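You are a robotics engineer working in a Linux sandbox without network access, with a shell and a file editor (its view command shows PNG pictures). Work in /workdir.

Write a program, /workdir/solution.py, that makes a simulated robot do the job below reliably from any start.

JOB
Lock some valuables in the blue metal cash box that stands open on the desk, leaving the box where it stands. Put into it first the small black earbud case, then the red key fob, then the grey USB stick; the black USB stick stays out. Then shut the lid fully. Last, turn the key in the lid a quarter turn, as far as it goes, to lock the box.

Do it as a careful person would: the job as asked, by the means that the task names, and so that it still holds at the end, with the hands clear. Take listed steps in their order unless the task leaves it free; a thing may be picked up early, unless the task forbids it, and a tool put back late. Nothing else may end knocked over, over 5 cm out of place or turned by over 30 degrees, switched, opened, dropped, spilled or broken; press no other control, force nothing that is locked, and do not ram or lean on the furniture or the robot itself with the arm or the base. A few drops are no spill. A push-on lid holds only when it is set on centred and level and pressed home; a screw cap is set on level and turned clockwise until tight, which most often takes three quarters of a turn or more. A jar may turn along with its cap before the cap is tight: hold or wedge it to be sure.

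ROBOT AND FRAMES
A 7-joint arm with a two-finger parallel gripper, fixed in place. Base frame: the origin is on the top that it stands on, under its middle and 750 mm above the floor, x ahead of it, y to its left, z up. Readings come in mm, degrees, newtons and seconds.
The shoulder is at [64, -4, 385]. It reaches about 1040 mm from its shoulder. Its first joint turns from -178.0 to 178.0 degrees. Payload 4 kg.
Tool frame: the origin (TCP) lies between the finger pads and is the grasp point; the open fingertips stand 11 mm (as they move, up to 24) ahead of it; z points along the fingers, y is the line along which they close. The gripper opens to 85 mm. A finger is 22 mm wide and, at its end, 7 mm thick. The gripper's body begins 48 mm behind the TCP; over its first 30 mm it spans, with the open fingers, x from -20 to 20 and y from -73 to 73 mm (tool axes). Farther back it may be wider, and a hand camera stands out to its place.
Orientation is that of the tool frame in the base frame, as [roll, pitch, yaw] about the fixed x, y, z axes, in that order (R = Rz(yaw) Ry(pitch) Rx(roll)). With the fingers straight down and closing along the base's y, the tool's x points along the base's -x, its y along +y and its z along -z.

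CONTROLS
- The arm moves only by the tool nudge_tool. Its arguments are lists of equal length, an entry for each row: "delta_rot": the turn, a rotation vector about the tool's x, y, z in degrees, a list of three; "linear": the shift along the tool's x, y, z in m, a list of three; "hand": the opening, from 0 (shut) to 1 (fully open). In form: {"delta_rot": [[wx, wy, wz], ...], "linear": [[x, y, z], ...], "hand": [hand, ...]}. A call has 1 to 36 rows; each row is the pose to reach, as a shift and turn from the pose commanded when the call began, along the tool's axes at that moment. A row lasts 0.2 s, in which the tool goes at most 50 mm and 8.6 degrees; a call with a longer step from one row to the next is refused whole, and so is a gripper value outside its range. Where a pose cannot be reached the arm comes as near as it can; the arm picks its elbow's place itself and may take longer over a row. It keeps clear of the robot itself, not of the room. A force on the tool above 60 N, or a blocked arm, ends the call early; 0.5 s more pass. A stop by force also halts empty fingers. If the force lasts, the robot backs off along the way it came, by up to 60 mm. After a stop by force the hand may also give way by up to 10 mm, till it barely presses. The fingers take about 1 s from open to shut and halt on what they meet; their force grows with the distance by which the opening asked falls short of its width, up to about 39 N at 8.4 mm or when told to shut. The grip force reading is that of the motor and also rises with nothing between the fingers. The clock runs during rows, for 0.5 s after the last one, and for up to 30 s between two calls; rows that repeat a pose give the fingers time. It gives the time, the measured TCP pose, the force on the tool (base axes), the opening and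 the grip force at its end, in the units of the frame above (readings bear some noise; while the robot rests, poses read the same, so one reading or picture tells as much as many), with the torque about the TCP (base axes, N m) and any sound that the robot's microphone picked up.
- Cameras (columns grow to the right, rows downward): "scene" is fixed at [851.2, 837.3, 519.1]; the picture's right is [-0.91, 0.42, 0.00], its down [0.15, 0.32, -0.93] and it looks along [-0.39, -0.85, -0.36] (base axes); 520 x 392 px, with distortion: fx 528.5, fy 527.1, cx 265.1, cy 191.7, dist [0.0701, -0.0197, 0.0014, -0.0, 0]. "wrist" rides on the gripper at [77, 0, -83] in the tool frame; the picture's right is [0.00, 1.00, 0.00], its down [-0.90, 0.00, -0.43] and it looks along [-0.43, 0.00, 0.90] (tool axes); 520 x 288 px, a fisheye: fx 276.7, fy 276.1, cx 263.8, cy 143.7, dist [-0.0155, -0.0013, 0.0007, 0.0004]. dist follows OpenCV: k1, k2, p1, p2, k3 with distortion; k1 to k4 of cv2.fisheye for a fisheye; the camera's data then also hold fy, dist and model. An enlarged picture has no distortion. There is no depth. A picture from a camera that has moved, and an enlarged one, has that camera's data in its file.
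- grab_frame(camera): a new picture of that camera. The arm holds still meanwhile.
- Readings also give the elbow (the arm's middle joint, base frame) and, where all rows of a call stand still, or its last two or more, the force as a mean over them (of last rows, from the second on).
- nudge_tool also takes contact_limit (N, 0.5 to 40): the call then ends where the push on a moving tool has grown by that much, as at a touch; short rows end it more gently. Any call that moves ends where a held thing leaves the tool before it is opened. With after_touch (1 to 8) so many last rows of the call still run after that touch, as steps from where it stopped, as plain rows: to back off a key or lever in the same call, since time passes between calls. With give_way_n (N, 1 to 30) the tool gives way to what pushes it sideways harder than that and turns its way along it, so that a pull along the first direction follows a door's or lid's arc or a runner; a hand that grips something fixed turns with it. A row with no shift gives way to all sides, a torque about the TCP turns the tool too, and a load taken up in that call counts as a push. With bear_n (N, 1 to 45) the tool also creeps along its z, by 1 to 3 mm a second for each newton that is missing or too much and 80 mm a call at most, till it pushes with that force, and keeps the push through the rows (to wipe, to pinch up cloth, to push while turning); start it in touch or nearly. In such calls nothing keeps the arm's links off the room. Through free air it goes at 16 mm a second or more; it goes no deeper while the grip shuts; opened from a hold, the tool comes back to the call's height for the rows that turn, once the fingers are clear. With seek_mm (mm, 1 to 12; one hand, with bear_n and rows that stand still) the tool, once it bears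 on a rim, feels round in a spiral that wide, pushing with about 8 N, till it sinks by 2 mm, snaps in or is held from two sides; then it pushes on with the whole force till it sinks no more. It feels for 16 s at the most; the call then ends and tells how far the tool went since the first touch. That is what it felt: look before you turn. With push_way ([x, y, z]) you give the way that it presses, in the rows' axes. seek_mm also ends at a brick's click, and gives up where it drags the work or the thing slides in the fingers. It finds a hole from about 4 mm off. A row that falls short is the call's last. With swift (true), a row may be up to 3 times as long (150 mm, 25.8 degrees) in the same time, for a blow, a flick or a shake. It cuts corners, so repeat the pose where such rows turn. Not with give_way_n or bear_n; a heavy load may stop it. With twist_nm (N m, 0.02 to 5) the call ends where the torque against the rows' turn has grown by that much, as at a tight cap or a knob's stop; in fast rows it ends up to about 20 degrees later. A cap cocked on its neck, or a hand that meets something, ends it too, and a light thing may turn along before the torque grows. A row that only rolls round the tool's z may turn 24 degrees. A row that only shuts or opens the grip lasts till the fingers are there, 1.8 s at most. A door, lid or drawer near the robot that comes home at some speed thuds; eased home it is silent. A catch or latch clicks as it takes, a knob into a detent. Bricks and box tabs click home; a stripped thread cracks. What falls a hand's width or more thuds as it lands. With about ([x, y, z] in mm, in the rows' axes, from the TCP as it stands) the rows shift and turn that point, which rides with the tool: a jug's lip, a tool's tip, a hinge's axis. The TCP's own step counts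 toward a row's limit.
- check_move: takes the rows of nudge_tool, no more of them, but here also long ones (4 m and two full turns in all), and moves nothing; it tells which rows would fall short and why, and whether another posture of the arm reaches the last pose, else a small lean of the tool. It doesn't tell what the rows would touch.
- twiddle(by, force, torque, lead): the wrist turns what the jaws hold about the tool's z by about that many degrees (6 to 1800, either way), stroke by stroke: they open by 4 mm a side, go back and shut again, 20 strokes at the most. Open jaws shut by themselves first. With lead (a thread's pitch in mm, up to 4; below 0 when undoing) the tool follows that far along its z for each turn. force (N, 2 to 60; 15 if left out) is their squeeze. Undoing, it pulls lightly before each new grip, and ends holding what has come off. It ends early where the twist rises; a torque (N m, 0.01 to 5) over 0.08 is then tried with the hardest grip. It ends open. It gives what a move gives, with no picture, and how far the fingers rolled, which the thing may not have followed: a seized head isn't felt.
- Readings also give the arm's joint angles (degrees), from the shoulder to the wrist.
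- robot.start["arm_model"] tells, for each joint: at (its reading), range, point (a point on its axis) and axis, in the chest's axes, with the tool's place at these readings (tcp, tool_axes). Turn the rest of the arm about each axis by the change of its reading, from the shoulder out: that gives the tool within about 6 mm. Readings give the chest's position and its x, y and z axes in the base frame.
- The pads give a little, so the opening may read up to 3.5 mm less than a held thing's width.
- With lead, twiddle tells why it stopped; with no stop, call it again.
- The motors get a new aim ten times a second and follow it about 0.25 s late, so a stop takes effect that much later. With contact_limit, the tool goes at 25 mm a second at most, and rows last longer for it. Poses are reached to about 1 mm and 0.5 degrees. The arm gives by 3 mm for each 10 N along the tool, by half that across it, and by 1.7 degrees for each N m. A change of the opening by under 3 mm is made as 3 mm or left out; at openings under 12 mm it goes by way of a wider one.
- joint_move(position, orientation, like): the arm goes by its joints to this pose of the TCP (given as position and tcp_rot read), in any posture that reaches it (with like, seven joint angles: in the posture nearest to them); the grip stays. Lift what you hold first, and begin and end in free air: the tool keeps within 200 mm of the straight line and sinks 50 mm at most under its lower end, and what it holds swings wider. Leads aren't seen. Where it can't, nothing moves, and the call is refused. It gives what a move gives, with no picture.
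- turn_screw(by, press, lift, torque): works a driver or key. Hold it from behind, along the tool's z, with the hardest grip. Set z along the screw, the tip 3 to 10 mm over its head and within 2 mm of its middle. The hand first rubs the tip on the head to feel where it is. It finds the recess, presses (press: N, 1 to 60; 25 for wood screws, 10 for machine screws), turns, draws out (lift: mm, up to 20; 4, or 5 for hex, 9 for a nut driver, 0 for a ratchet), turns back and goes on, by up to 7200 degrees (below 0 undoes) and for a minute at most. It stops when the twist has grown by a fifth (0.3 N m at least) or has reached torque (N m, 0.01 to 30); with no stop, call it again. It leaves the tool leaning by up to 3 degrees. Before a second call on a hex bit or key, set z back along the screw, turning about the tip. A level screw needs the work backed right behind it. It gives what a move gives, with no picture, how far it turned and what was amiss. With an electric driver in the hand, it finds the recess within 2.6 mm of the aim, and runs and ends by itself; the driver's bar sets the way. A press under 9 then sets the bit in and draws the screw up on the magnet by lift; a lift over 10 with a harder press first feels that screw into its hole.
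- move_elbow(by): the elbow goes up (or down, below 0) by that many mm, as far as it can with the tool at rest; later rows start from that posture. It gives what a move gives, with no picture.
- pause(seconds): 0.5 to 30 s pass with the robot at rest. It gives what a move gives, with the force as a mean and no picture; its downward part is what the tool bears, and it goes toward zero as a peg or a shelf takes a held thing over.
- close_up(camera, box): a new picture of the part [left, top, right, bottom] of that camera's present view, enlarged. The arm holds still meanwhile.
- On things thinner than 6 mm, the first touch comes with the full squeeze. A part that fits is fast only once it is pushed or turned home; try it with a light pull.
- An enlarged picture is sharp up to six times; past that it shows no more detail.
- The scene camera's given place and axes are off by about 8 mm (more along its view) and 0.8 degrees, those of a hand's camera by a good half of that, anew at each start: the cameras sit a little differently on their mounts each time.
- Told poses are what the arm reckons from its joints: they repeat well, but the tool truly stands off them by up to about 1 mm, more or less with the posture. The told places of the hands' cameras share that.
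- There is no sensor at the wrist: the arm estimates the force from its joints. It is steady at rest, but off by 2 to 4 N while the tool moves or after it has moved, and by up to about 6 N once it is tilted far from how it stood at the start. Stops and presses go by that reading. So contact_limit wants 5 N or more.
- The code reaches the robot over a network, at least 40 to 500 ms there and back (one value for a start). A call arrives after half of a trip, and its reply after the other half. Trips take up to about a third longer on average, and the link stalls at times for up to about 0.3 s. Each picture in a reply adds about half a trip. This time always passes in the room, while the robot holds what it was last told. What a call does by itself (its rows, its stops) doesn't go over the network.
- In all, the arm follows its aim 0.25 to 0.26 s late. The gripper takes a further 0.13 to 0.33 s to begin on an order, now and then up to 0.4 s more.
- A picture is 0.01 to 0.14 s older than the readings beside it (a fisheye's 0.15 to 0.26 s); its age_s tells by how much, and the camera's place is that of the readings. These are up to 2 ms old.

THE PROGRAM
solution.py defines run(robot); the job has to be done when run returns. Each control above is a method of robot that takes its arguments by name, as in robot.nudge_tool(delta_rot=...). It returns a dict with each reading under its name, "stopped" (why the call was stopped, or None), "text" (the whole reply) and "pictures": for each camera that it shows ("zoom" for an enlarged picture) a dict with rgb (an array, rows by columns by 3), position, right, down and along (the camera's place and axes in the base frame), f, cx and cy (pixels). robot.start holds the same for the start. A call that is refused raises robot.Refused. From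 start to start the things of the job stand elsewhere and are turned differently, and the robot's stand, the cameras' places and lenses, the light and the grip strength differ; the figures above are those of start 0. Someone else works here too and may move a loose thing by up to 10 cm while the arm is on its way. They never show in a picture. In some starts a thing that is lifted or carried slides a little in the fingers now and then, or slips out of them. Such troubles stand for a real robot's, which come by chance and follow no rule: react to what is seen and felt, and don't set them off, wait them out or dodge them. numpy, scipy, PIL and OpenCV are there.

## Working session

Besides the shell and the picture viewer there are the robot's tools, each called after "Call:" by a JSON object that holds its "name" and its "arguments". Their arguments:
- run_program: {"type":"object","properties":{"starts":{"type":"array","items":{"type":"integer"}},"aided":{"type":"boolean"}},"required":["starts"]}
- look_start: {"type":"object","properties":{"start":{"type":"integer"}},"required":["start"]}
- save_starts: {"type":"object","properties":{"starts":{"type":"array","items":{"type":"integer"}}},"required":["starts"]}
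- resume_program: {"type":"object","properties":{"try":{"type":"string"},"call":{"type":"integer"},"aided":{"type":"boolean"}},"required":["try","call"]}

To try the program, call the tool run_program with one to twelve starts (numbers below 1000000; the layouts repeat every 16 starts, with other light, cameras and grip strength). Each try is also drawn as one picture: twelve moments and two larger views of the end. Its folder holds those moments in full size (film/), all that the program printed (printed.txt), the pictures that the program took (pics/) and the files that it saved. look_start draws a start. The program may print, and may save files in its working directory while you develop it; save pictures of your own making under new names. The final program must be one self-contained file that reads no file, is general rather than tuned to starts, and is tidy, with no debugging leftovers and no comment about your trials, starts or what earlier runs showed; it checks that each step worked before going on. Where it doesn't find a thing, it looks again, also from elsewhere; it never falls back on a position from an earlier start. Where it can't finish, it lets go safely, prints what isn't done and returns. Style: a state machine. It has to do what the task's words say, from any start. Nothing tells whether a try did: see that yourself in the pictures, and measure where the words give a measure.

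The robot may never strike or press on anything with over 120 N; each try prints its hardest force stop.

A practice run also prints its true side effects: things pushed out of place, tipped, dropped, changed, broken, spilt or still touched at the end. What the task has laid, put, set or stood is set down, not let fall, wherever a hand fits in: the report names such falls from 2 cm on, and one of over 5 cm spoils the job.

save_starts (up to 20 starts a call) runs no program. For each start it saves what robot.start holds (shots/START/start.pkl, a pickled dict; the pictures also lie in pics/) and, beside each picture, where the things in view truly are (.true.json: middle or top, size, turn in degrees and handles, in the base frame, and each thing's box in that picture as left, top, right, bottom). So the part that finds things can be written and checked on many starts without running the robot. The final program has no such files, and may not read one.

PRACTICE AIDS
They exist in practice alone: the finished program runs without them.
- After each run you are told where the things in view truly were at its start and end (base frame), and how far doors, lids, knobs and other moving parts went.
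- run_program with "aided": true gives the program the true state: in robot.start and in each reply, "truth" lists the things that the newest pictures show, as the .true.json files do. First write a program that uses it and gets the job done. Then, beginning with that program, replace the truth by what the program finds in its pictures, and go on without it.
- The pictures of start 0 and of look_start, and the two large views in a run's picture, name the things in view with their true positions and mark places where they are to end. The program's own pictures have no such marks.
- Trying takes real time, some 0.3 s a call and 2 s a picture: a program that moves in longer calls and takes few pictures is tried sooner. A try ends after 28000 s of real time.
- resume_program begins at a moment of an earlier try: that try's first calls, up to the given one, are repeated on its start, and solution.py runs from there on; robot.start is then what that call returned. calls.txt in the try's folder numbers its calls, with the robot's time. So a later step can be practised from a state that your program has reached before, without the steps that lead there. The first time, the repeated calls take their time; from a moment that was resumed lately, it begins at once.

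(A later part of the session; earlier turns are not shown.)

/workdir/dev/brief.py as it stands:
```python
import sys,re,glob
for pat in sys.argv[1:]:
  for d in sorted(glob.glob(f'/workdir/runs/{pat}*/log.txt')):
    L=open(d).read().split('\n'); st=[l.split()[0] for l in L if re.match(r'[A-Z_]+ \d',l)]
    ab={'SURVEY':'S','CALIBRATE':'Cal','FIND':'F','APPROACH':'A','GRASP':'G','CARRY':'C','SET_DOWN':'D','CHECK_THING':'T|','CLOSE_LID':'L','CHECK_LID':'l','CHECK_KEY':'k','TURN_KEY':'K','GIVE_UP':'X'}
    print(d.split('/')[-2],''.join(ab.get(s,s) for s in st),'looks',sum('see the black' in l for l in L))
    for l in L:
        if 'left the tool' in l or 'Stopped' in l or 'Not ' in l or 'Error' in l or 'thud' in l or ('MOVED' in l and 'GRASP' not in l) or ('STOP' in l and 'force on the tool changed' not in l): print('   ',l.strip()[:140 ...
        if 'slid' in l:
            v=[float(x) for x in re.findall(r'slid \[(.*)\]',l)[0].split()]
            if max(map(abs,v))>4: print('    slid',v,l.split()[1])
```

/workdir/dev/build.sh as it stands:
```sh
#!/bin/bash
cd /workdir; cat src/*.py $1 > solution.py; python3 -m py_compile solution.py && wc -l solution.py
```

```bash
cd /workdir && cat src/e_job.py
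```

```text
# ----------------------------------------------------------------- the job

class State(enum.Enum):
    SURVEY = enum.auto()
    CALIBRATE = enum.auto()
    FIND = enum.auto()
    APPROACH = enum.auto()
    GRASP = enum.auto()
    CARRY = enum.auto()
    SET_DOWN = enum.auto()
    CHECK_THING = enum.auto()
    CLOSE_LID = enum.auto()
    CHECK_LID = enum.auto()
    TURN_KEY = enum.auto()
    CHECK_KEY = enum.auto()
    GIVE_UP = enum.auto()
    END = enum.auto()


class Grip(NamedTuple):
    """A way to take a thing."""
    cost: float
    span: float
    pose: np.ndarray
    hover_posture: np.ndarray


class Job:
    """The state machine. Each state is a method that returns the next state."""
    TRIES = 10    # visits to one state, for one thing
    LOOKS = 36    # views in one search
    HIGH = 480    # a height above all that stands on the desk
    HOVER = 75    # how far before a thing the hand stops to look
    PLAY = 14     # how much wider than a thing the fingers open

    def __init__(self, robot):
        self.robot, self.arm, self.room = robot, Arm(robot), Room()
        self.eyes = Eyes(robot, self.arm, self.room)
        self.planner = Planner(self.arm.chain, self.room)
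        self.waiting = [CASE, FOB, GREY_STICK]
        self.target = self.held = self.left_at = self.key_turn = None

    def run(self):
        state, visits = State.SURVEY, collections.Counter()
        while state is not State.END:
            try:
                visits[state, len(self.waiting)] += 1
                if visits[state, len(self.waiting)] > self.TRIES:
                    raise Trouble('it failed again and again')
                state = getattr(self, state.name.lower())()
            except (Trouble, self.robot.Refused) as trouble:
                print(f'Stopped at {state.name}: {trouble}.')
                state = State.END if state is State.GIVE_UP else State.GIVE_UP

    # ---- moves that the states share

    def go(self, posture):
        """Goes to a posture, clear of the room. It ends early where the load is lost."""
        arm = self.arm
        for _ in range(5):
            if arm.swing(self.planner.route(arm.posture, posture, arm.width, arm.load)):
                return
            if self.held is not None and not self.holding():
                return
        raise Trouble('the arm does not get there')

    def holding(self):
        """Whether the thing is still between the fingers; if not, it is noted as lost here."""
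        self.arm.grip(0)
        if self.arm.width < 4:
            self.let_go()
        return self.held is not None

    def let_go(self):
        self.held, self.arm.load, self.left_at = None, NO_LOAD, self.arm.pose[:3, 3]

    def face(self, point, distance, anew=False):
        """Brings the wrist camera to see a point past the fingers; `anew` from the other side."""
        arm, gaze = self.arm, self.eyes.mount @ spin(x=12)
        yaws = spot_of(arm.pose @ DOWN)[2] + np.arange(120 * anew, 360 - 119 * anew, 20)
        yaw, tilt, lean = combinations(yaws, range(-32, 45, 15), range(-36, 37, 18))
        poses = (shift(*point) @ spin(z=yaw) @ DOWN @ spin(lean, tilt)
                 @ shift(*-placed(gaze, [(0, 0, distance)])[0]))
        sight = placed(gaze, [(0, 0, depth) for depth in range(100, distance - 40, 20)])
        self.go(self.planner.choose(poses[:, None], np.hypot(tilt - 13, lean) / 8, arm.posture,
                                    FULL_OPENING, np.column_stack([sight, np.zeros(len(sight))]),
                                    [self.room.blocks(but=self.room.things)], least=15)[1])
        if arm.opening < FULL_OPENING:
            arm.grip(FULL_OPENING)

    def leaning(self, place, lean):
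        """The turn by which a hand over this place leans away from the robot."""
        out = place[:2] - self.arm.chain.points[0, :2]
        return spin(-out[1] / norms(out) * lean, out[0] / norms(out) * lean)

    def hover_over(self, spots, penalties):
        """Brings the load over the best of the spots, and sets the target for laying it there."""
        arm = self.arm
        index, lean = combinations(range(len(spots)), (0, 8, 16))
        slots, penalties = spots[index.astype(int)], penalties[index.astype(int)] + lean / 2
        slots[:, :3, :3] = self.leaning(spots[0, :3, 3], lean)[:, :3, :3] @ slots[:, :3, :3]
        moves = shift(z=np.array([80, 55, 30, 0])) @ (slots @ np.linalg.inv(self.held))[:, None]
        way = np.linalg.inv(arm.pose) @ moves[:, 0]
        penalties += norms(way[:, :3, 3]) / 50 + norms(turn_vector(way)) / 25
        best, posture, _ = self.planner.choose(moves, penalties, arm.posture, arm.width + 10,
                                               arm.load, ample=16)
        self.target = moves[best, -1]
        self.go(posture)

    def lay_down(self):
        """Lowers the load till it bears, and lets go. False if it met something high up."""
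        arm, hover = self.arm, self.arm.aim
        if not arm.line(shift(z=10) @ self.target, 5, contact_limit=10) and not self.holding():
            arm.line(hover, 12)
            return True
        for _ in range(3):
            height = arm.pose[2, 3]
            arm.line(shift(z=-9) @ self.target, 1.5, contact_limit=7)
            if arm.pose[2, 3] < self.target[2, 3] + 6 or arm.pose[2, 3] > height - 2:
                break
        if arm.pose[2, 3] < self.target[2, 3] + 30:
            self.let_go()
            arm.grip(arm.width + 10)
        arm.line(hover, 12)
        return self.held is None

    def loose(self):
        return [*self.waiting, BLACK_STICK]

    def stowed(self):
        return [thing for thing in self.room.things if thing not in self.loose()]

    def next_thing(self):
        self.waiting, self.left_at = self.waiting[1:], None
        return State.FIND if self.waiting else State.CLOSE_LID

    # ---- the states

    def survey(self):
        """Looks at the desk from high up, and finds the box, the monitor and the desk itself."""
        arm, eyes, chain = self.arm, self.eyes, self.arm.chain
        arm.line(shift(z=max(self.HIGH - arm.pose[2, 3], 1)) @ arm.aim, contact_limit=15)
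        eyes.overviews += [eyes.look(eyes.scene), eyes.look(eyes.wrist)]
        spot, axis = eyes.spot_box(eyes.overviews[-2:]), chain.points[0, :2]
        way = (400, 0) if spot is None else spot[:2] - axis
        ahead = standing(*axis, np.degrees(np.arctan2(way[1], way[0])))
        if arm.posture[1] < -15:  # the shoulder is bent back
            arm.swing([arm.posture, chain.upright(arm.posture)])
        rolls = arm.posture[6] - np.copysign((0, 100, 220), arm.posture[6])
        for radius, roll in zip((300, 430, 360), np.clip(rolls, -170, 170)):
            pose = (ahead @ shift(radius, 0, self.HIGH) @ spin(z=roll - 180) @ DOWN)[None]
            if not arm.swing([arm.posture, chain.reach(pose, 0)[0]]):
                return State.SURVEY
            eyes.overviews.append(eyes.look(eyes.wrist))
            eyes.box_views.append(eyes.look(eyes.wrist, (*(axis + way), 60), 220))
        eyes.overviews.append(eyes.look(eyes.scene))
        spot = eyes.spot_box([view for view in eyes.overviews + eyes.box_views
                              if view.camera is eyes.wrist])
        if spot is not None and eyes.measure_box(spot) and eyes.see_furniture():
            return State.CALIBRATE
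        return State.SURVEY

    def calibrate(self):
        """Sees the box from near, from two sides, to learn how the cameras truly sit."""
        eyes, middle = self.eyes, self.room.box[:3, 3] + (0, 0, 40)
        eyes.box_views.append(eyes.look(eyes.scene, middle + (0, 0, 60), 200))
        for anew in (False, True):
            self.face(middle, 280, anew)
            eyes.box_views.append(eyes.look(eyes.wrist, middle, 190))
        if not (eyes.measure_box(spot_of(self.room.box)) and eyes.see_furniture()):
            return State.SURVEY
        eyes.guess_things(self.waiting)
        return State.FIND

    def find(self):
        """Looks for the next thing where it was last, then wherever it is most likely to be."""
        thing, eyes, room = self.waiting[0], self.eyes, self.room
        place = self.arm.pose[:3, 3] if self.left_at is None else self.left_at
        place = room.ground(room.things[thing][:3, 3] if thing in room.things else place)
        places = room.desk_places()
        hopes = 1 / (350 + norms(places - place)) ** 2
        closeness = np.exp(-(norms(places[:, None] - places) / 130) ** 2)
        for look in range(self.LOOKS):
            with contextlib.suppress(NoRoom):
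                self.face(place, (400, 400, 320)[look % 3])
                view, shown = eyes.see_things(self.loose(), place, 200)
                eyes.see_clutter(view)
                if thing in shown:
                    inside = room.in_box(room.things[thing][:3, 3])
                    return State.CHECK_THING if inside else State.APPROACH
                hopes[view.shows(places) & (np.abs(places - place).max(1) < 175)] /= 20
            hopes[norms(places - place) < 90] /= 10
            place = places[(np.sqrt(hopes) * (closeness @ hopes)).argmax()]
            if look > self.LOOKS / 3 and self.left_at is not None and room.in_box(self.left_at):
                print(f'Not seen in the box, where {thing.name} was let go, nor anywhere else.')
                return self.next_thing()
        raise Trouble(f'{thing.name} is not to be seen')

    def grips(self, thing):
        """For each way across the thing, the best grip that has room."""
        where, height = self.room.things[thing], thing.size[2]
        flip, tilt, lean = combinations((0, 180), range(-45, 46, 5), (-7, -3.5, 0, 3.5, 7))
        penalties = (np.abs(tilt) / 6 + np.abs(lean) / 2) * (25 / height) ** 0.5
        for across in (0, -30, 30, -60, 60, 90) if thing.oval else (0, 90):
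            span = thing.span(across)
            poses = where @ spin(z=flip + across) @ pinch(height, tilt, lean, span)
            moves = poses[:, None] @ shift(z=-self.HOVER * np.array([1, 0.5, 0.2, 0]))
            with contextlib.suppress(NoRoom):
                best, posture, cost = self.planner.choose(
                    moves, penalties, self.arm.posture, span + self.PLAY,
                    blocks=[self.room.blocks(but=[thing])] * 4)
                yield Grip(cost + abs(across) / (12 if thing.oval else 1), span, poses[best], posture)

    def approach(self):
        """Goes to just before the thing, and makes sure that it still lies as it did."""
        thing, arm, room = self.waiting[0], self.arm, self.room
        where = room.things[thing]
        grip = min(self.grips(thing), key=lambda option: option.cost, default=None)
        if grip is None:
            self.face(where[:3, 3], 400, anew=True)
            return State.FIND
        if arm.opening > grip.span + self.PLAY + 3:
            arm.grip(grip.span + self.PLAY)
        self.go(grip.hover_posture)
        if arm.opening < grip.span + self.PLAY - 3:
            arm.grip(grip.span + self.PLAY)
        found_twice = self.left_at is not None and norms(self.left_at - where[:3, 3]) < 8
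        self.left_at = where[:3, 3]
        if thing not in self.eyes.see_things(self.loose(), where[:3, 3], 110)[1] and not found_twice:
            return State.FIND
        moved = spot_of(room.things.get(thing, where)) - spot_of(where)
        most_shift, most_turn = (8, 20) if thing.oval else (4, 7)
        if norms(moved[:2]) > most_shift or abs(wrapped(moved[2], 180)) > most_turn:
            return State.APPROACH
        room.things[thing], self.target = shift(*moved[:2] / 2) @ np.array([where, grip.pose])
        return State.GRASP

    def grasp(self):
        """Takes the thing and lifts it; the opening tells whether it is held."""
        thing, arm, hover = self.waiting[0], self.arm, self.arm.aim
        if arm.line(self.target, 5, contact_limit=10):
            self.held = np.linalg.inv(arm.pose) @ self.room.things[thing]
            if self.holding():
                arm.load = thing.balls(self.held)
                arm.line(hover, 10)
                if self.holding():
                    del self.room.things[thing]
                    return State.CARRY
        arm.line(hover, 10)
        return State.FIND

    def carry(self):
        """Brings the thing over a free spot in the box, and makes sure of the box from there.

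        Spots at the ends leave room for the next thing; with none free, it goes on top of another.
        """
        box = self.room.box
        x, y, yaw = combinations(range(-63, 64, 7), range(-42, 43, 7), range(0, 360, 45))
        spots = [box @ shift(x, y, TRAY_FLOOR) @ spin(z=yaw)]
        penalties = [RANDOM.uniform(size=len(x)) - np.abs(x) * (len(self.waiting) - 1) / 8]
        for other in self.stowed():
            yaw = np.arange(0, 360, 15)
            spots.append(self.room.things[other] @ shift(z=other.size[2] + 5) @ spin(z=yaw))
            penalties.append(np.full(len(yaw), 15 + other.size[2]))
        self.hover_over(np.vstack(spots), np.hstack(penalties))
        if self.held is None:
            return State.FIND
        self.eyes.see_box([LID_OPEN])
        return State.SET_DOWN if norms((self.room.box - box)[:2, 3]) < 3 else State.CARRY

    def set_down(self):
        return State.CHECK_THING if self.lay_down() else State.CARRY

    def check_thing(self):
        """Looks into the box, from a second side if need be, for the thing that was put there."""
        thing, eyes, room = self.waiting[0], self.eyes, self.room
        for anew in (False, True):
            self.face(room.box[:3, 3] + (0, 0, 20), 300, anew)
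            eyes.see_box([LID_OPEN])
            if thing in eyes.see_things([thing, *self.stowed()], room.ground(room.box[:3, 3]), 125)[1]:
                return self.next_thing() if room.in_box(room.things[thing][:3, 3]) else State.FIND
        return State.FIND

    def close_lid(self):
        """Pinches the ends of the lid's tab, so that it can pivot, and eases the lid home."""
        arm, room = self.arm, self.room
        width = TAB.high[0] - TAB.low[0]

        def arc(angles, flip, first, last, lean):
            tab = placed(lid_frame(room.box, angles), [(0, -158, 5.5)])[:, 0]
            return (shift(*tab.T) @ spin(z=spot_of(room.box)[2])
                    @ spin(x=last + (first - last) * angles / LID_OPEN) @ spin(y=lean)
                    @ shift(y=-8) @ spin(z=90 + flip) @ DOWN @ shift(z=2 - fingertip(width)))

        options = combinations((0, 180), range(-30, 41, 10), range(0, 31, 10), range(-15, 16, 5)).T
        moves = np.array([arc(np.linspace(room.lid, 0, 7), *option) for option in options])
        moves = np.hstack([moves[:, :1] @ shift(z=-45), moves, moves[:, -1:] @ shift(z=-60)])
        best, posture, _ = self.planner.choose(
            moves, np.abs(options[:, 1:] - (0, 15, 0)) @ (0.1, 0.1, 0.4), arm.posture,
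            width + self.PLAY, blocks=[room.fixtures()] * moves.shape[1], least=12)
        arm.grip(width + self.PLAY)
        self.go(posture)
        if arm.line(moves[best, 1], 5, contact_limit=10):
            arm.grip(width - 2)
            angles = np.r_[np.arange(room.lid, 6, -3), np.linspace(min(room.lid, 5.5), -1.2, 16)]
            if arm.follow(arc(np.r_[angles, -1.2, -1.2], *options[best])):
                arm.line(arc(np.array([0.5]), *options[best])[0])
                room.lid = 0
            arm.grip(width + self.PLAY)
        arm.line(arm.aim @ shift(z=-60), 12)
        return State.CHECK_LID

    def check_lid(self):
        eyes, room = self.eyes, self.room
        self.face(room.box[:3, 3] + (0, 0, 70), 260)
        eyes.see_box([0, 8, 20, LID_OPEN])
        if abs(room.lid) > 2.5:
            return State.CLOSE_LID
        room.lid = 0
        return State.CHECK_KEY

    def turn_key(self):
        """Takes the key by its flat faces and turns it anticlockwise to its stop."""
        arm, room, thickness = self.arm, self.room, KEY.size[1]
        seat = lid_frame(room.box, 0) @ KEY_SEAT

        def twist(turns, flip, lean):
            return (shift(*seat[:3, 3] + (0, 0, 3)) @ self.leaning(seat[:3, 3], lean)
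                    @ spin(z=spot_of(seat)[2] + flip + turns) @ DOWN
                    @ shift(z=-fingertip(thickness)))

        first, stop = self.key_turn * (self.key_turn > 8), 94.5
        options = combinations((0, 180), range(0, 13, 3)).T
        moves = np.array([twist(np.linspace(first, stop, 5), *option) for option in options])
        moves = np.hstack([moves[:, :1] @ shift(z=-50), moves])
        best, posture, _ = self.planner.choose(
            moves, options[:, 1], arm.posture, 25,
            blocks=[room.fixtures() + [LID.at(lid_frame(room.box, 0))]] * moves.shape[1])
        arm.grip(25)
        self.go(posture)
        if arm.line(moves[best, 1], 5, contact_limit=10):
            arm.grip(0)
            if 1 < arm.width < thickness + 4:
                turns = first + (stop - first) * np.sin(np.linspace(0, np.pi / 2, 28)) ** 2
                if arm.follow(twist(np.r_[first, turns, stop, stop], *options[best]) @ shift(z=3)):
                    arm.follow(twist(np.full(2, stop - 2), *options[best]))
            arm.grip(25)
        arm.line(arm.aim @ shift(z=-70), 12)
        return State.CHECK_LID

    def check_key(self):
        """Looks at the key from above, with the hand well clear of the box."""
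        for anew in (False, True):
            self.face((lid_frame(self.room.box, 0) @ KEY_SEAT)[:3, 3], 240, anew)
            self.key_turn = self.eyes.see_key()
            if self.key_turn is not None:
                if self.key_turn < 82:
                    return State.TURN_KEY
                print('The three things are in the box, its lid is shut and its key is turned.')
                return State.END
        raise Trouble('the key is not to be seen')

    def give_up(self):
        """Says what is left, lays down what the hand holds, and draws back."""
        arm, room = self.arm, self.room
        left = [f'put in {thing.name}' for thing in self.waiting]
        print('Not done:', ', '.join(left + ['shut the lid'] * bool(room.lid) + ['turn the key']))
        if self.held is not None:
            places = room.desk_places()
            places = places[(room.exposure(places) < 80) & ~room.in_box(places)]
            index, yaw = combinations(range(len(places)), range(0, 360, 45))
            self.hover_over(shift(*places[index.astype(int)].T) @ spin(z=yaw), np.zeros(len(yaw)))
            if self.held is not None and not self.lay_down():
                raise Trouble('there is no place to lay it down')
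        arm.grip(arm.width + 10)
        arm.line(shift(z=40) @ arm.aim, contact_limit=10)
        return State.END


def run(robot):
    Job(robot).run()
```

```bash
cd /workdir && dev/build.sh dev/wrap2.py
```

```text
1433 solution.py
```

Call:
{"name": "run_program", "arguments": {"starts": [41,32,33,34,35,36,37,38], "aided": true}}

```text
start 41: the program ran to its end; ended at 413 s after 152 calls; force stops 0; side effects: none; picture: runs/027_start41/film.png
truly, at the start (base frame, mm): earbud case middle [444.0, 53.0, 13.0], turned -82.0 degrees; cash box middle [297.0, 141.0, 30.0], turned -175.0 degrees; key fob middle [613.0, 152.0, 6.0], turned -22.0 degrees; USB stick middle [130.0, -222.0, 4.0], turned 180.0 degrees; cash box lid middle [305.0, 46.0, 138.0], turned to 100.0 degrees (shut 0.0, open 100.0); cash box key middle [307.0, 23.0, 178.0], turned to 90.0 degrees (shut 0.0, open 90.0); monitor middle [487.0, -135.0, 211.0], turned 180.0 degrees; coin middle [375.0, 136.0, 6.0], turned -171.0 degrees; coin middle [369.0, 197.0, 6.0], turned -179.0 degrees; coin middle [330.0, 130.0, 5.0], turned -172.0 degrees; coin middle [330.0, 193.0, 5.0], turned -171.0 degrees
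truly, at the end (base frame, mm): cash box middle [298.0, 141.0, 30.0], turned -173.0 degrees; cash box lid middle [298.0, 143.0, 65.0], turned to -0.0 degrees (shut 0.0, open 100.0); cash box key middle [292.0, 186.0, 82.0], turned to 0.0 degrees (shut 0.0, open 90.0); desk drawer key middle [205.0, 203.0, -78.0], turned to 0.0 degrees (shut 0.0, open 90.0); monitor middle [487.0, -135.0, 211.0], turned 180.0 degrees
truly, parts that move: cash box lid turns from 0 (shut) to 100 (open) degrees: 100 at the start, -0 to 100 on the way, -0 at the end; cash box key turns from 0 (shut) to 90 (open) degrees: 90 at the start, -0 to 90 on the way, 0 at the end; desk drawer key turns from 0 (shut) to 90 (open) degrees: 0 at the start, 0 to 0 on the way, 0 at the end; desk drawer slides from 0 (shut) to 320 (open) mm: 0 at the start, 0 to 0 on the way, 0 at the end
The three things are in the box, its lid is shut and its key is turned.

start 32: the program ran to its end; ended at 368 s after 144 calls; force stops 0; side effects: none; picture: runs/027_start32/film.png
truly, at the start (base frame, mm): earbud case middle [804.0, 26.0, 13.0], turned -109.0 degrees; cash box middle [479.0, 89.0, 30.0], turned 40.0 degrees; key fob middle [705.0, 110.0, 6.0], turned -55.0 degrees; USB stick middle [180.0, -222.0, 4.0], turned 180.0 degrees; cash box lid middle [418.0, 162.0, 138.0], turned to 100.0 degrees (shut 0.0, open 100.0); cash box key middle [403.0, 180.0, 178.0], turned to 90.0 degrees (shut 0.0, open 90.0); monitor middle [537.0, -135.0, 211.0], turned 180.0 degrees; monitor plug middle [690.0, -329.0, 150.0], turned 180.0 degrees
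truly, at the end (base frame, mm): cash box middle [479.0, 87.0, 30.0], turned 41.0 degrees; cash box lid middle [481.0, 86.0, 65.0], turned to -0.0 degrees (shut 0.0, open 100.0); cash box key middle [509.0, 54.0, 82.0], turned to -0.0 degrees (shut 0.0, open 90.0); monitor middle [537.0, -135.0, 211.0], turned 180.0 degrees; monitor cord middle [652.0, -242.0, 57.0]; USB stick middle [220.0, -222.0, 4.0], turned 180.0 degrees; desk drawer key middle [255.0, 203.0, -78.0], turned to 0.0 degrees (shut 0.0, open 90.0)
truly, parts that move: cash box lid turns from 0 (shut) to 100 (open) degrees: 100 at the start, -0 to 100 on the way, -0 at the end; cash box key turns from 0 (shut) to 90 (open) degrees: 90 at the start, -0 to 90 on the way, -0 at the end; monitor power point switch turns from -8 (shut) to 8 (open) degrees: 8 at the start, 8 to 8 on the way, 8 at the end; desk drawer key turns from 0 (shut) to 90 (open) degrees: 0 at the start, 0 to 0 on the way, 0 at the end; desk drawer slides from 0 (shut) to 320 (open) mm: 0 at the start, 0 to 0 on the way, 0 at the end
The three things are in the box, its lid is shut and its key is turned.

start 33: the program ran to its end; ended at 363 s after 143 calls; force stops 0; side effects: none; picture: runs/027_start33/film.png
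truly, at the start (base frame, mm): earbud case middle [703.0, 10.0, 13.0], turned 90.0 degrees; cash box middle [391.0, 88.0, 30.0], turned 169.0 degrees; key fob middle [615.0, 161.0, 6.0], turned 86.0 degrees; USB stick middle [180.0, -222.0, 4.0], turned 180.0 degrees; cash box lid middle [372.0, -5.0, 138.0], turned to 100.0 degrees (shut 0.0, open 100.0)
truly, at the end (base frame, mm): cash box middle [392.0, 88.0, 30.0], turned 170.0 degrees; cash box lid middle [392.0, 90.0, 65.0], turned to -0.0 degrees (shut 0.0, open 100.0); cash box key middle [399.0, 132.0, 82.0], turned to 0.0 degrees (shut 0.0, open 90.0); monitor middle [537.0, -135.0, 211.0], turned 180.0 degrees
truly, parts that move: cash box lid turns from 0 (shut) to 100 (open) degrees: 100 at the start, -0 to 100 on the way, -0 at the end; cash box key turns from 0 (shut) to 90 (open) degrees: 90 at the start, -0 to 90 on the way, 0 at the end; desk drawer key turns from 0 (shut) to 90 (open) degrees: 0 at the start, 0 to 0 on the way, 0 at the end; desk drawer slides from 0 (shut) to 320 (open) mm: 0 at the start, 0 to 0 on the way, 0 at the end
The three things are in the box, its lid is shut and its key is turned.

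start 34: the program ran to its end; ended at 419 s after 159 calls; force stops 0; side effects: none; picture: runs/027_start34/film.png
truly, at the start (base frame, mm): earbud case middle [576.0, -2.0, 13.0], turned 173.0 degrees; cash box middle [402.0, 84.0, 30.0], turned -147.0 degrees; key fob middle [825.0, 8.0, 6.0], turned -168.0 degrees; USB stick middle [180.0, -222.0, 4.0], turned 180.0 degrees; cash box lid middle [454.0, 4.0, 138.0], turned to 100.0 degrees (shut 0.0, open 100.0); monitor middle [537.0, -135.0, 211.0], turned 180.0 degrees; monitor power point switch middle [690.0, -337.0, 202.0], turned to 8.0 degrees (shut -8.0, open 8.0); USB stick middle [220.0, -222.0, 4.0], turned 180.0 degrees
truly, at the end (base frame, mm): cash box middle [402.0, 84.0, 30.0], turned -146.0 degrees; cash box lid middle [401.0, 86.0, 65.0], turned to -0.0 degrees (shut 0.0, open 100.0); cash box key middle [377.0, 121.0, 82.0], turned to -0.0 degrees (shut 0.0, open 90.0); monitor middle [537.0, -135.0, 211.0], turned 180.0 degrees; desk drawer key middle [255.0, 203.0, -78.0], turned to 0.0 degrees (shut 0.0, open 90.0); USB stick middle [220.0, -222.0, 4.0], turned 180.0 degrees; desk drawer middle [126.0, 39.0, -113.0], slid to 0.0 (shut 0.0, open 320.0)
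truly, parts that move: cash box lid turns from 0 (shut) to 100 (open) degrees: 100 at the start, -0 to 100 on the way, -0 at the end; monitor power point switch turns from -8 (shut) to 8 (open) degrees: 8 at the start, 8 to 8 on the way, 8 at the end; cash box key turns from 0 (shut) to 90 (open) degrees: 90 at the start, -0 to 90 on the way, -0 at the end; desk drawer key turns from 0 (shut) to 90 (open) degrees: 0 at the start, 0 to 0 on the way, 0 at the end; desk drawer slides from 0 (shut) to 320 (open) mm: 0 at the start, 0 to 0 on the way, 0 at the end
The three things are in the box, its lid is shut and its key is turned.

start 35: the program ran to its end; ended at 376 s after 154 calls; force stops 0; side effects: none; picture: runs/027_start35/film.png
truly, at the start (base frame, mm): earbud case middle [854.0, -66.0, 13.0], turned 171.0 degrees; cash box middle [540.0, 92.0, 30.0], turned -64.0 degrees; key fob middle [791.0, 160.0, 6.0], turned -160.0 degrees; USB stick middle [180.0, -222.0, 4.0], turned 180.0 degrees; cash box lid middle [625.0, 134.0, 138.0], turned to 100.0 degrees (shut 0.0, open 100.0); cash box key middle [646.0, 144.0, 178.0], turned to 90.0 degrees (shut 0.0, open 90.0)
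truly, at the end (base frame, mm): cash box middle [539.0, 94.0, 30.0], turned -62.0 degrees; cash box lid middle [537.0, 94.0, 65.0], turned to -0.0 degrees (shut 0.0, open 100.0); cash box key middle [499.0, 73.0, 82.0], turned to 0.0 degrees (shut 0.0, open 90.0); monitor middle [537.0, -135.0, 211.0], turned 180.0 degrees; monitor cord middle [652.0, -242.0, 57.0]; desk drawer key middle [255.0, 203.0, -78.0], turned to 0.0 degrees (shut 0.0, open 90.0); USB stick middle [220.0, -222.0, 4.0], turned 180.0 degrees
truly, parts that move: cash box lid turns from 0 (shut) to 100 (open) degrees: 100 at the start, -0 to 100 on the way, -0 at the end; cash box key turns from 0 (shut) to 90 (open) degrees: 90 at the start, -0 to 90 on the way, 0 at the end; desk drawer key turns from 0 (shut) to 90 (open) degrees: 0 at the start, 0 to 0 on the way, 0 at the end; desk drawer slides from 0 (shut) to 320 (open) mm: 0 at the start, 0 to 0 on the way, 0 at the end
The three things are in the box, its lid is shut and its key is turned.

start 36: the program ran to its end; ended at 403 s after 156 calls; force stops 0; side effects: none; picture: runs/027_start36/film.png
truly, at the start (base frame, mm): earbud case middle [651.0, -342.0, 13.0], turned -148.0 degrees; cash box middle [281.0, -88.0, 30.0], turned 152.0 degrees; key fob middle [503.0, -321.0, 6.0], turned 79.0 degrees; USB stick middle [6.0, -249.0, 4.0], turned 135.0 degrees; cash box lid middle [236.0, -172.0, 138.0], turned to 100.0 degrees (shut 0.0, open 100.0); monitor middle [320.0, -440.0, 211.0], turned 135.0 degrees; coin middle [372.0, -81.0, 6.0], turned 147.0 degrees; coin middle [343.0, -135.0, 6.0], turned 156.0 degrees; coin middle [337.0, -63.0, 5.0], turned 156.0 degrees; coin middle [302.0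, -115.0, 5.0], turned 154.0 degrees; coin middle [288.0, -46.0, 5.0], turned 156.0 degrees; coin middle [262.0, -91.0, 5.0], turned 148.0 degrees
truly, at the end (base frame, mm): cash box middle [280.0, -92.0, 30.0], turned 151.0 degrees; cash box lid middle [281.0, -91.0, 65.0], turned to -0.0 degrees (shut 0.0, open 100.0); cash box key middle [302.0, -53.0, 82.0], turned to -0.0 degrees (shut 0.0, open 90.0); desk drawer key middle [359.0, -1.0, -78.0], turned to 0.0 degrees (shut 0.0, open 90.0); desk drawer middle [152.0, -26.0, -113.0], slid to 0.0 (shut 0.0, open 320.0); monitor middle [320.0, -440.0, 211.0], turned 135.0 degrees
truly, parts that move: cash box lid turns from 0 (shut) to 100 (open) degrees: 100 at the start, -0 to 100 on the way, -0 at the end; cash box key turns from 0 (shut) to 90 (open) degrees: 90 at the start, -0 to 90 on the way, -0 at the end; desk drawer key turns from 0 (shut) to 90 (open) degrees: 0 at the start, 0 to 0 on the way, 0 at the end; desk drawer slides from 0 (shut) to 320 (open) mm: 0 at the start, 0 to 0 on the way, 0 at the end
The three things are in the box, its lid is shut and its key is turned.

start 37: the program ran to its end; ended at 243 s after 103 calls; force stops 0; side effects: none; picture: runs/027_start37/film.png
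truly, at the start (base frame, mm): earbud case middle [744.0, 32.0, 13.0], turned -161.0 degrees; cash box middle [384.0, 85.0, 30.0], turned -81.0 degrees; key fob middle [615.0, 120.0, 6.0], turned -138.0 degrees; USB stick middle [180.0, -222.0, 4.0], turned 180.0 degrees; cash box lid middle [478.0, 99.0, 138.0], turned to 100.0 degrees (shut 0.0, open 100.0); cash box key middle [501.0, 103.0, 178.0], turned to 90.0 degrees (shut 0.0, open 90.0); monitor middle [537.0, -135.0, 211.0], turned 180.0 degrees; coin middle [397.0, 72.0, 5.0], turned -85.0 degrees; coin middle [404.0, 30.0, 6.0], turned -78.0 degrees; coin middle [393.0, 118.0, 5.0], turned -79.0 degrees; coin middle [346.0, 66.0, 5.0], turned -77.0 degrees; coin middle [384.0, 163.0, 6.0], turned -77.0 degrees; coin middle [349.0, 18.0, 5.0], turned -86.0 degrees; coin middle [330.0, 114.0, 5.0], turned -77.0 degrees; coin middle [323.0, 153.0, 6.0], turned -86.0 degrees
truly, at the end (base frame, mm): earbud case middle [379.0, 111.0, 19.0], turned -120.0 degrees; cash box middle [384.0, 85.0, 30.0], turned -81.0 degrees; key fob middle [390.0, 30.0, 12.0], turned -82.0 degrees; USB stick middle [180.0, -222.0, 4.0], turned 180.0 degrees; cash box lid middle [478.0, 99.0, 138.0], turned to 100.0 degrees (shut 0.0, open 100.0); cash box key middle [501.0, 103.0, 178.0], turned to 90.0 degrees (shut 0.0, open 90.0); monitor middle [537.0, -135.0, 211.0], turned 180.0 degrees
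truly, parts that move: cash box lid turns from 0 (shut) to 100 (open) degrees: 100 at the start, 100 to 100 on the way, 100 at the end; cash box key turns from 0 (shut) to 90 (open) degrees: 90 at the start, 90 to 90 on the way, 90 at the end; desk drawer key turns from 0 (shut) to 90 (open) degrees: 0 at the start, 0 to 0 on the way, 0 at the end; desk drawer slides from 0 (shut) to 320 (open) mm: 0 at the start, 0 to 0 on the way, 0 at the end
Not done: put in the grey USB stick, shut the lid, turn the key

start 38: the program ran to its end; ended at 423 s after 164 calls; force stops 0; side effects: none; picture: runs/027_start38/film.png
truly, at the start (base frame, mm): earbud case middle [555.0, 121.0, 13.0], turned 164.0 degrees; cash box middle [374.0, 118.0, 30.0], turned 165.0 degrees; key fob middle [731.0, 121.0, 6.0], turned 2.0 degrees; USB stick middle [180.0, -222.0, 4.0], turned 180.0 degrees; cash box lid middle [350.0, 26.0, 138.0], turned to 100.0 degrees (shut 0.0, open 100.0); cash box key middle [344.0, 3.0, 178.0], turned to 90.0 degrees (shut 0.0, open 90.0); monitor middle [537.0, -135.0, 211.0], turned 180.0 degrees
truly, at the end (base frame, mm): cash box middle [377.0, 118.0, 30.0], turned 168.0 degrees; cash box lid middle [377.0, 119.0, 65.0], turned to -0.0 degrees (shut 0.0, open 100.0); cash box key middle [386.0, 162.0, 82.0], turned to 0.0 degrees (shut 0.0, open 90.0); monitor middle [537.0, -135.0, 211.0], turned 180.0 degrees
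truly, parts that move: cash box lid turns from 0 (shut) to 100 (open) degrees: 100 at the start, -0 to 100 on the way, -0 at the end; cash box key turns from 0 (shut) to 90 (open) degrees: 90 at the start, -0 to 90 on the way, 0 at the end; desk drawer slides from 0 (shut) to 320 (open) mm: 0 at the start, 0 to 0 on the way, 0 at the end; monitor power point switch turns from -8 (shut) to 8 (open) degrees: 8 at the start, 8 to 8 on the way, 8 at the end; desk drawer key turns from 0 (shut) to 90 (open) degrees: 0 at the start, 0 to 0 on the way, 0 at the end
The three things are in the box, its lid is shut and its key is turned.
```

```bash
cd /workdir && python3 dev/brief.py 027; tail -60 runs/027_start37/log.txt | cut -c1-200
```

```text
027_start32 SCalFAGCDT|FAGCDT|FAGCDT|LlkKlk looks 2
027_start33 SCalFAGCDT|FAGCDT|FAGCDT|LlkKlk looks 2
027_start34 SCalFAGCDT|FAGCDT|FAGCDT|LlkKlk looks 2
027_start35 SCalFAGFAAGCDT|FAGCDT|FAGCDT|LlkKlk looks 2
027_start36 SCalFAGCDT|FAGCDT|FAAGCDT|LlkKlk looks 3
    slid [0.4, -0.9, 4.7] 109
027_start37 SCalFAGFAAGCDT|FAGCDT|FX looks 0
    MOVED earbud case [744.0, 32.0, 13.0] [750.0, 35.0, 13.0] 0 APPROACH 30
    MOVED earbud case [750.0, 35.0, 13.0] [785.0, 53.0, 13.0] 0 APPROACH 31
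    STOP 94 joint_move [300.2, 8.1, 475.0] [1.3, -0.8, 0.2] 85.2 the arm was blocked (arm near the robot's body); the command None
    STOP 96 nudge_tool [293.5, -29.4, 474.9] [1.2, -0.1, 0.7] 85.2 stopped in row 10: the arm was blocked (arm near the robot's None
    STOP 98 nudge_tool [293.6, -29.4, 474.8] [1.2, -0.7, 0.3] 85.2 stopped in row 2: the arm was blocked (arm near the robot's  None
    STOP 99 joint_move [293.9, -29.5, 474.9] [1.8, 0.2, 1.7] 85.2 the arm was blocked (arm near the robot's body); the command None
    STOP 101 nudge_tool [293.9, -29.5, 474.9] [1.8, 0.1, 1.8] 85.2 stopped in row 2: the arm was blocked (arm near the robot's  None
    Stopped at FIND: the arm does not get there.
    Not done: put in the grey USB stick, shut the lid, turn the key
027_start38 SCalFAGCDT|FAGCDT|FAGCDT|LlkKlk looks 2
    slid [-2.1, -0.2, 4.9] 120
027_start41 SCalFAAGCDT|FAGCDT|FAGCDT|LlkKlk looks 2
FIND 34 91.5 [746.  33.  98.] [ 3. 70.  0. 42. -0. 67. 15.] w 0.0 cpu 29
   see the earbud case 0.63 [799.5  60.7  36. ] ('err', array([ 2.8,  0.3, 16. ]))
   see the key fob 0.79 [614.3 120.   42. ] ('err', array([ 0.5, -0.4,  0. ]))
APPROACH 38 100.9 [722.  79. 302.] [ 13.  52.   2.  45.  11.  80. -76.] w 85.2 cpu 33
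   see the earbud case 0.65 [800.5  62.7  12. ] ('err', array([ 1.2, -1.2, -8. ]))
APPROACH 41 112.0 [794.  56.  98.] [   4.   76.    2.   29.   -5.   71. -146.] w 62.4 cpu 35
   see the earbud case 0.58 [803.5  59.7   0. ] ('err', array([ -0.6,   2.6, -20. ]))
GRASP 45 125.2 [793.  61.  99.] [ 4. 75.  0. 31. -1. 69.  8.] w 62.4 cpu 38
   MOVED earbud case [803.0, 61.0, 13.0] [795.0, 61.0, 86.0] 0 GRASP 48
CARRY 49 137.0 [793.  61.  99.] [ 4. 75.  0. 31. -1. 69.  8.] w 47.6 cpu 38
     via [663.  30. 219.] 46.8 142.9
     via [471.  14. 301.] 46.8 145.1
     via [386.  86. 242.] 46.4 147.2
     via [330.  68. 156.] 46.4 149.1
     via [379. 112. 109.] 46.4 151.6
   search [386.8  89.5 -81.4] 0.46
   fit 2 [383.5  84.9 -81.4 100.1] 0.126 ('err', array([ 0. , -0.5, -0.4]))
   fit 2 [383.5  84.9 -81.5 100.1] 0.124 ('err', array([-0. , -0.5, -0.5]))
SET_DOWN 56 151.6 [379. 112. 109.] [ 16.  36.  -1. 131. -17.   9.  54.] w 46.4 cpu 43 slid [-0.  -0.9 -1.6] 8
   STOP 58 nudge_tool [378.4, 112.3, 30.8] [-0.6, 0.2, 2.0] 46.4 stopped in row 9: the force on the tool changed by as much a None
CHECK_THING 60 163.2 [378. 112. 109.] [ 15.  36.  -2. 132. -16.   9.  53.] w 56.8 cpu 43
   search [383.8  82.4 -81.6] 0.54
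   fit 2 [383.2  85.1 -81.4 100.2] 0.185 ('err', array([-0.2, -0.8, -0.4]))
   fit 2 [383.2  85.1 -81.4 100.2] 0.184 ('err', array([-0.2, -0.8, -0.4]))
   see the earbud case 0.66 [378.2 112.1  60. ] ('err', array([-0.5, -1.2,  0. ]))
FIND 65 168.2 [352.  41. 223.] [ -5.  13.  -1. 137. -26.  25.  80.] w 84.8 cpu 44
   see the key fob 0.83 [614.3 120.   42. ] ('err', array([ 0.5, -0.4,  0. ]))
APPROACH 68 174.5 [571.  91. 302.] [ 8. 26.  2. 94. -9. 48. 33.] w 84.8 cpu 47
   see the key fob 0.83 [615.3 120.   42. ] ('err', array([-0.2,  0.2,  0. ]))
GRASP 71 181.6 [614. 120. 100.] [12. 55.  0. 80. -0. 46. 30.] w 42.0 cpu 49
   MOVED key fob [615.0, 120.0, 6.0] [615.0, 120.0, 81.0] 0 GRASP 74
CARRY 75 192.9 [614. 120. 100.] [12. 54. -0. 80.  0. 46. 30.] w 28.0 cpu 49
     via [540. -12. 267.] 28.0 197.2
     via [419.  21. 245.] 28.0 199.4
     via [347.  22. 152.] 28.0 201.3
     via [392.  29. 110.] 28.0 203.5
   search [385.7  83.5 -81.3] 0.41
   fit 2 [383.7  84.5 -81.4  99.9] 0.149 ('err', array([ 0.5, -0.4, -0.4]))
   fit 2 [383.7  84.5 -81.4  99.9] 0.148 ('err', array([ 0.5, -0.4, -0.4]))
SET_DOWN 81 203.5 [392.  29. 110.] [  4.  37.  -1. 128.   2.  15.  92.] w 28.0 cpu 52 slid [0.2 0.6 2. ] 0
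   STOP 83 nudge_tool [391.7, 29.3, 33.9] [0.6, 0.6, 2.4] 28.0 stopped in row 7: the force on the tool changed by as much a None
CHECK_THING 85 214.6 [392.  29. 110.] [  4.  37.  -2. 128.   4.  15.  90.] w 37.6 cpu 52
   search [384.2  80.7 -81.4] 0.56
   fit 2 [383.5  85.1 -81.4 100.1] 0.176 ('err', array([-0.2, -0.5, -0.4]))
   fit 2 [383.5  85.2 -81.4 100.1] 0.175 ('err', array([-0.3, -0.5, -0.4]))
   see the key fob 0.56 [387.5  30.1  96. ] ('err', array([-0.5, -2.4, -2. ]))
   see the earbud case 0.66 [378.5 112.1  60. ] ('err', array([-0.7, -1. ,  0. ]))
FIND 90 219.5 [356.  38. 223.] [ -4.  14.   0. 136. -26.  28.  87.] w 85.2 cpu 53
   REFUSED 92 joint_move it found no way there; nothing moved
   STOP 94 joint_move [300.2, 8.1, 475.0] [1.3, -0.8, 0.2] 85.2 the arm was blocked (arm near the robot's body); the command None
   REFUSED 95 joint_move it found no way there; nothing moved
   STOP 96 nudge_tool [293.5, -29.4, 474.9] [1.2, -0.1, 0.7] 85.2 stopped in row 10: the arm was blocked (arm near the robot's None
   REFUSED 97 joint_move it found no way there; nothing moved
   STOP 98 nudge_tool [293.6, -29.4, 474.8] [1.2, -0.7, 0.3] 85.2 stopped in row 2: the arm was blocked (arm near the robot's  None
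   STOP 99 joint_move [293.9, -29.5, 474.9] [1.8, 0.2, 1.7] 85.2 the arm was blocked (arm near the robot's body); the command None
   REFUSED 100 joint_move it found no way there; nothing moved
   STOP 101 nudge_tool [293.9, -29.5, 474.9] [1.8, 0.1, 1.8] 85.2 stopped in row 2: the arm was blocked (arm near the robot's  None
Stopped at FIND: the arm does not get there.
GIVE_UP 101 239.3 [294. -30. 475.] [-13. -11.  -2. 104.  -2.  87. -21.] w 85.2 cpu 55
Not done: put in the grey USB stick, shut the lid, turn the key
```

View /workdir/runs/027_start37/film.png

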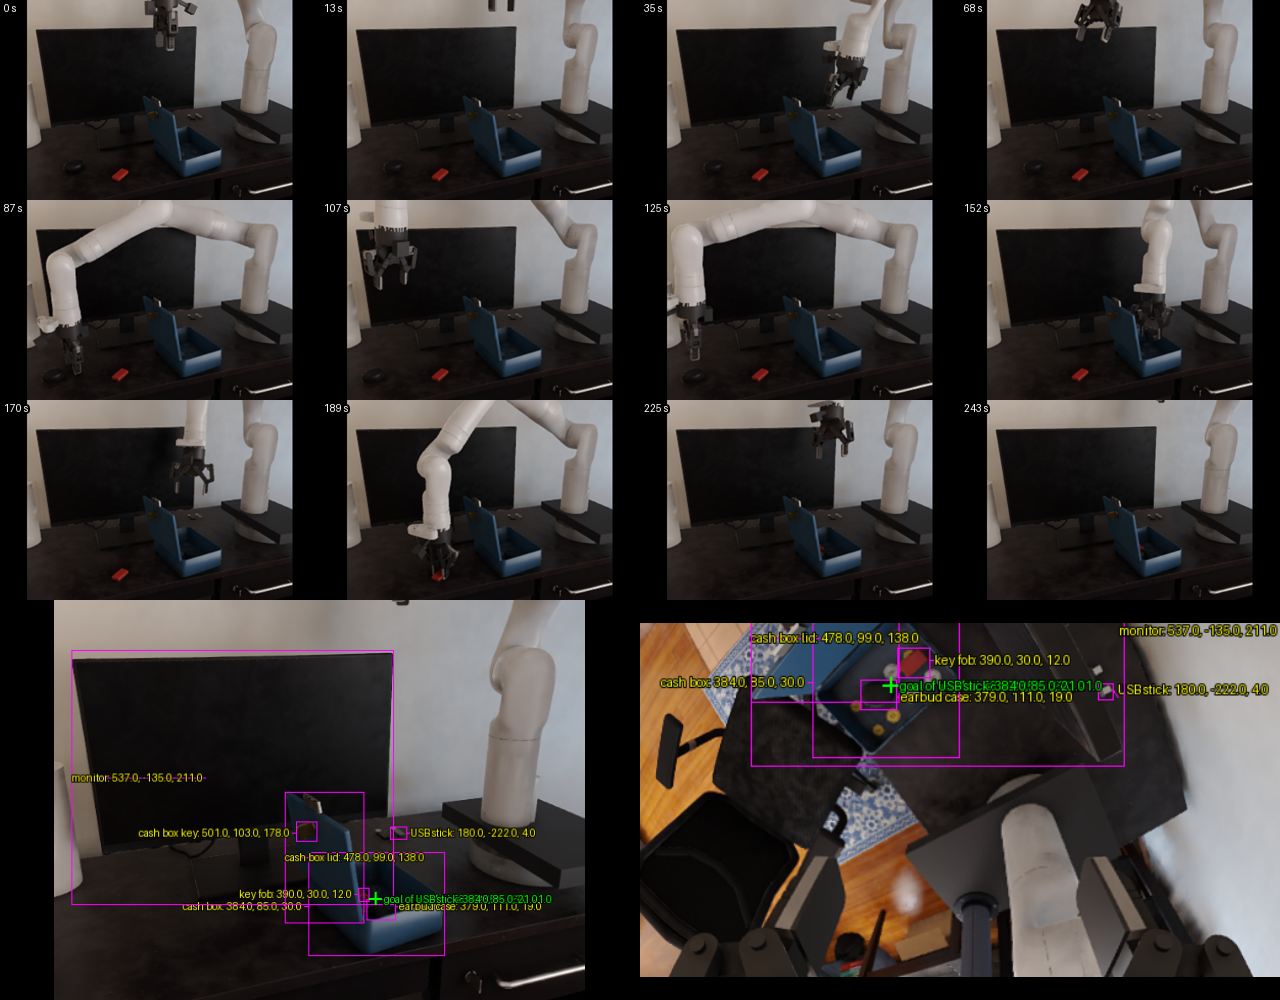

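```bash
cd /workdir && ls runs/027_start37 runs/027_start37/film | head -40; sed -n 88,104p runs/027_start37/calls.txt | cut -c1-600; grep -l "robot's body" runs/*/log.txt; grep -c REFUSED runs/02[2-7]*/log.txt | grep -v ":0"
```

```text
runs/027_start37:
calls.txt
film
film.png
log.pkl
log.txt
pics
printed.txt
solution.py

runs/027_start37/film:
00_0s.png
01_13s.png
02_35s.png
03_68s.png
04_87s.png
05_107s.png
06_125s.png
07_152s.png
08_170s.png
09_189s.png
10_225s.png
11_243s.png
88 219.7 s close_up
89 219.9 s close_up
90 220.6 s close_up
91 224.8 s joint_move
92 230.7 s nudge_tool
93 232.3 s joint_move
94 235.3 s nudge_tool
95 236.7 s nudge_tool
96 238.0 s joint_move
97 239.3 s nudge_tool
98 240.7 s nudge_tool
99 243.2 s nudge_tool
runs/027_start37/log.txt
runs/022_start12/log.txt:1
runs/023_start20/log.txt:1
runs/027_start34/log.txt:1
runs/027_start37/log.txt:4
```

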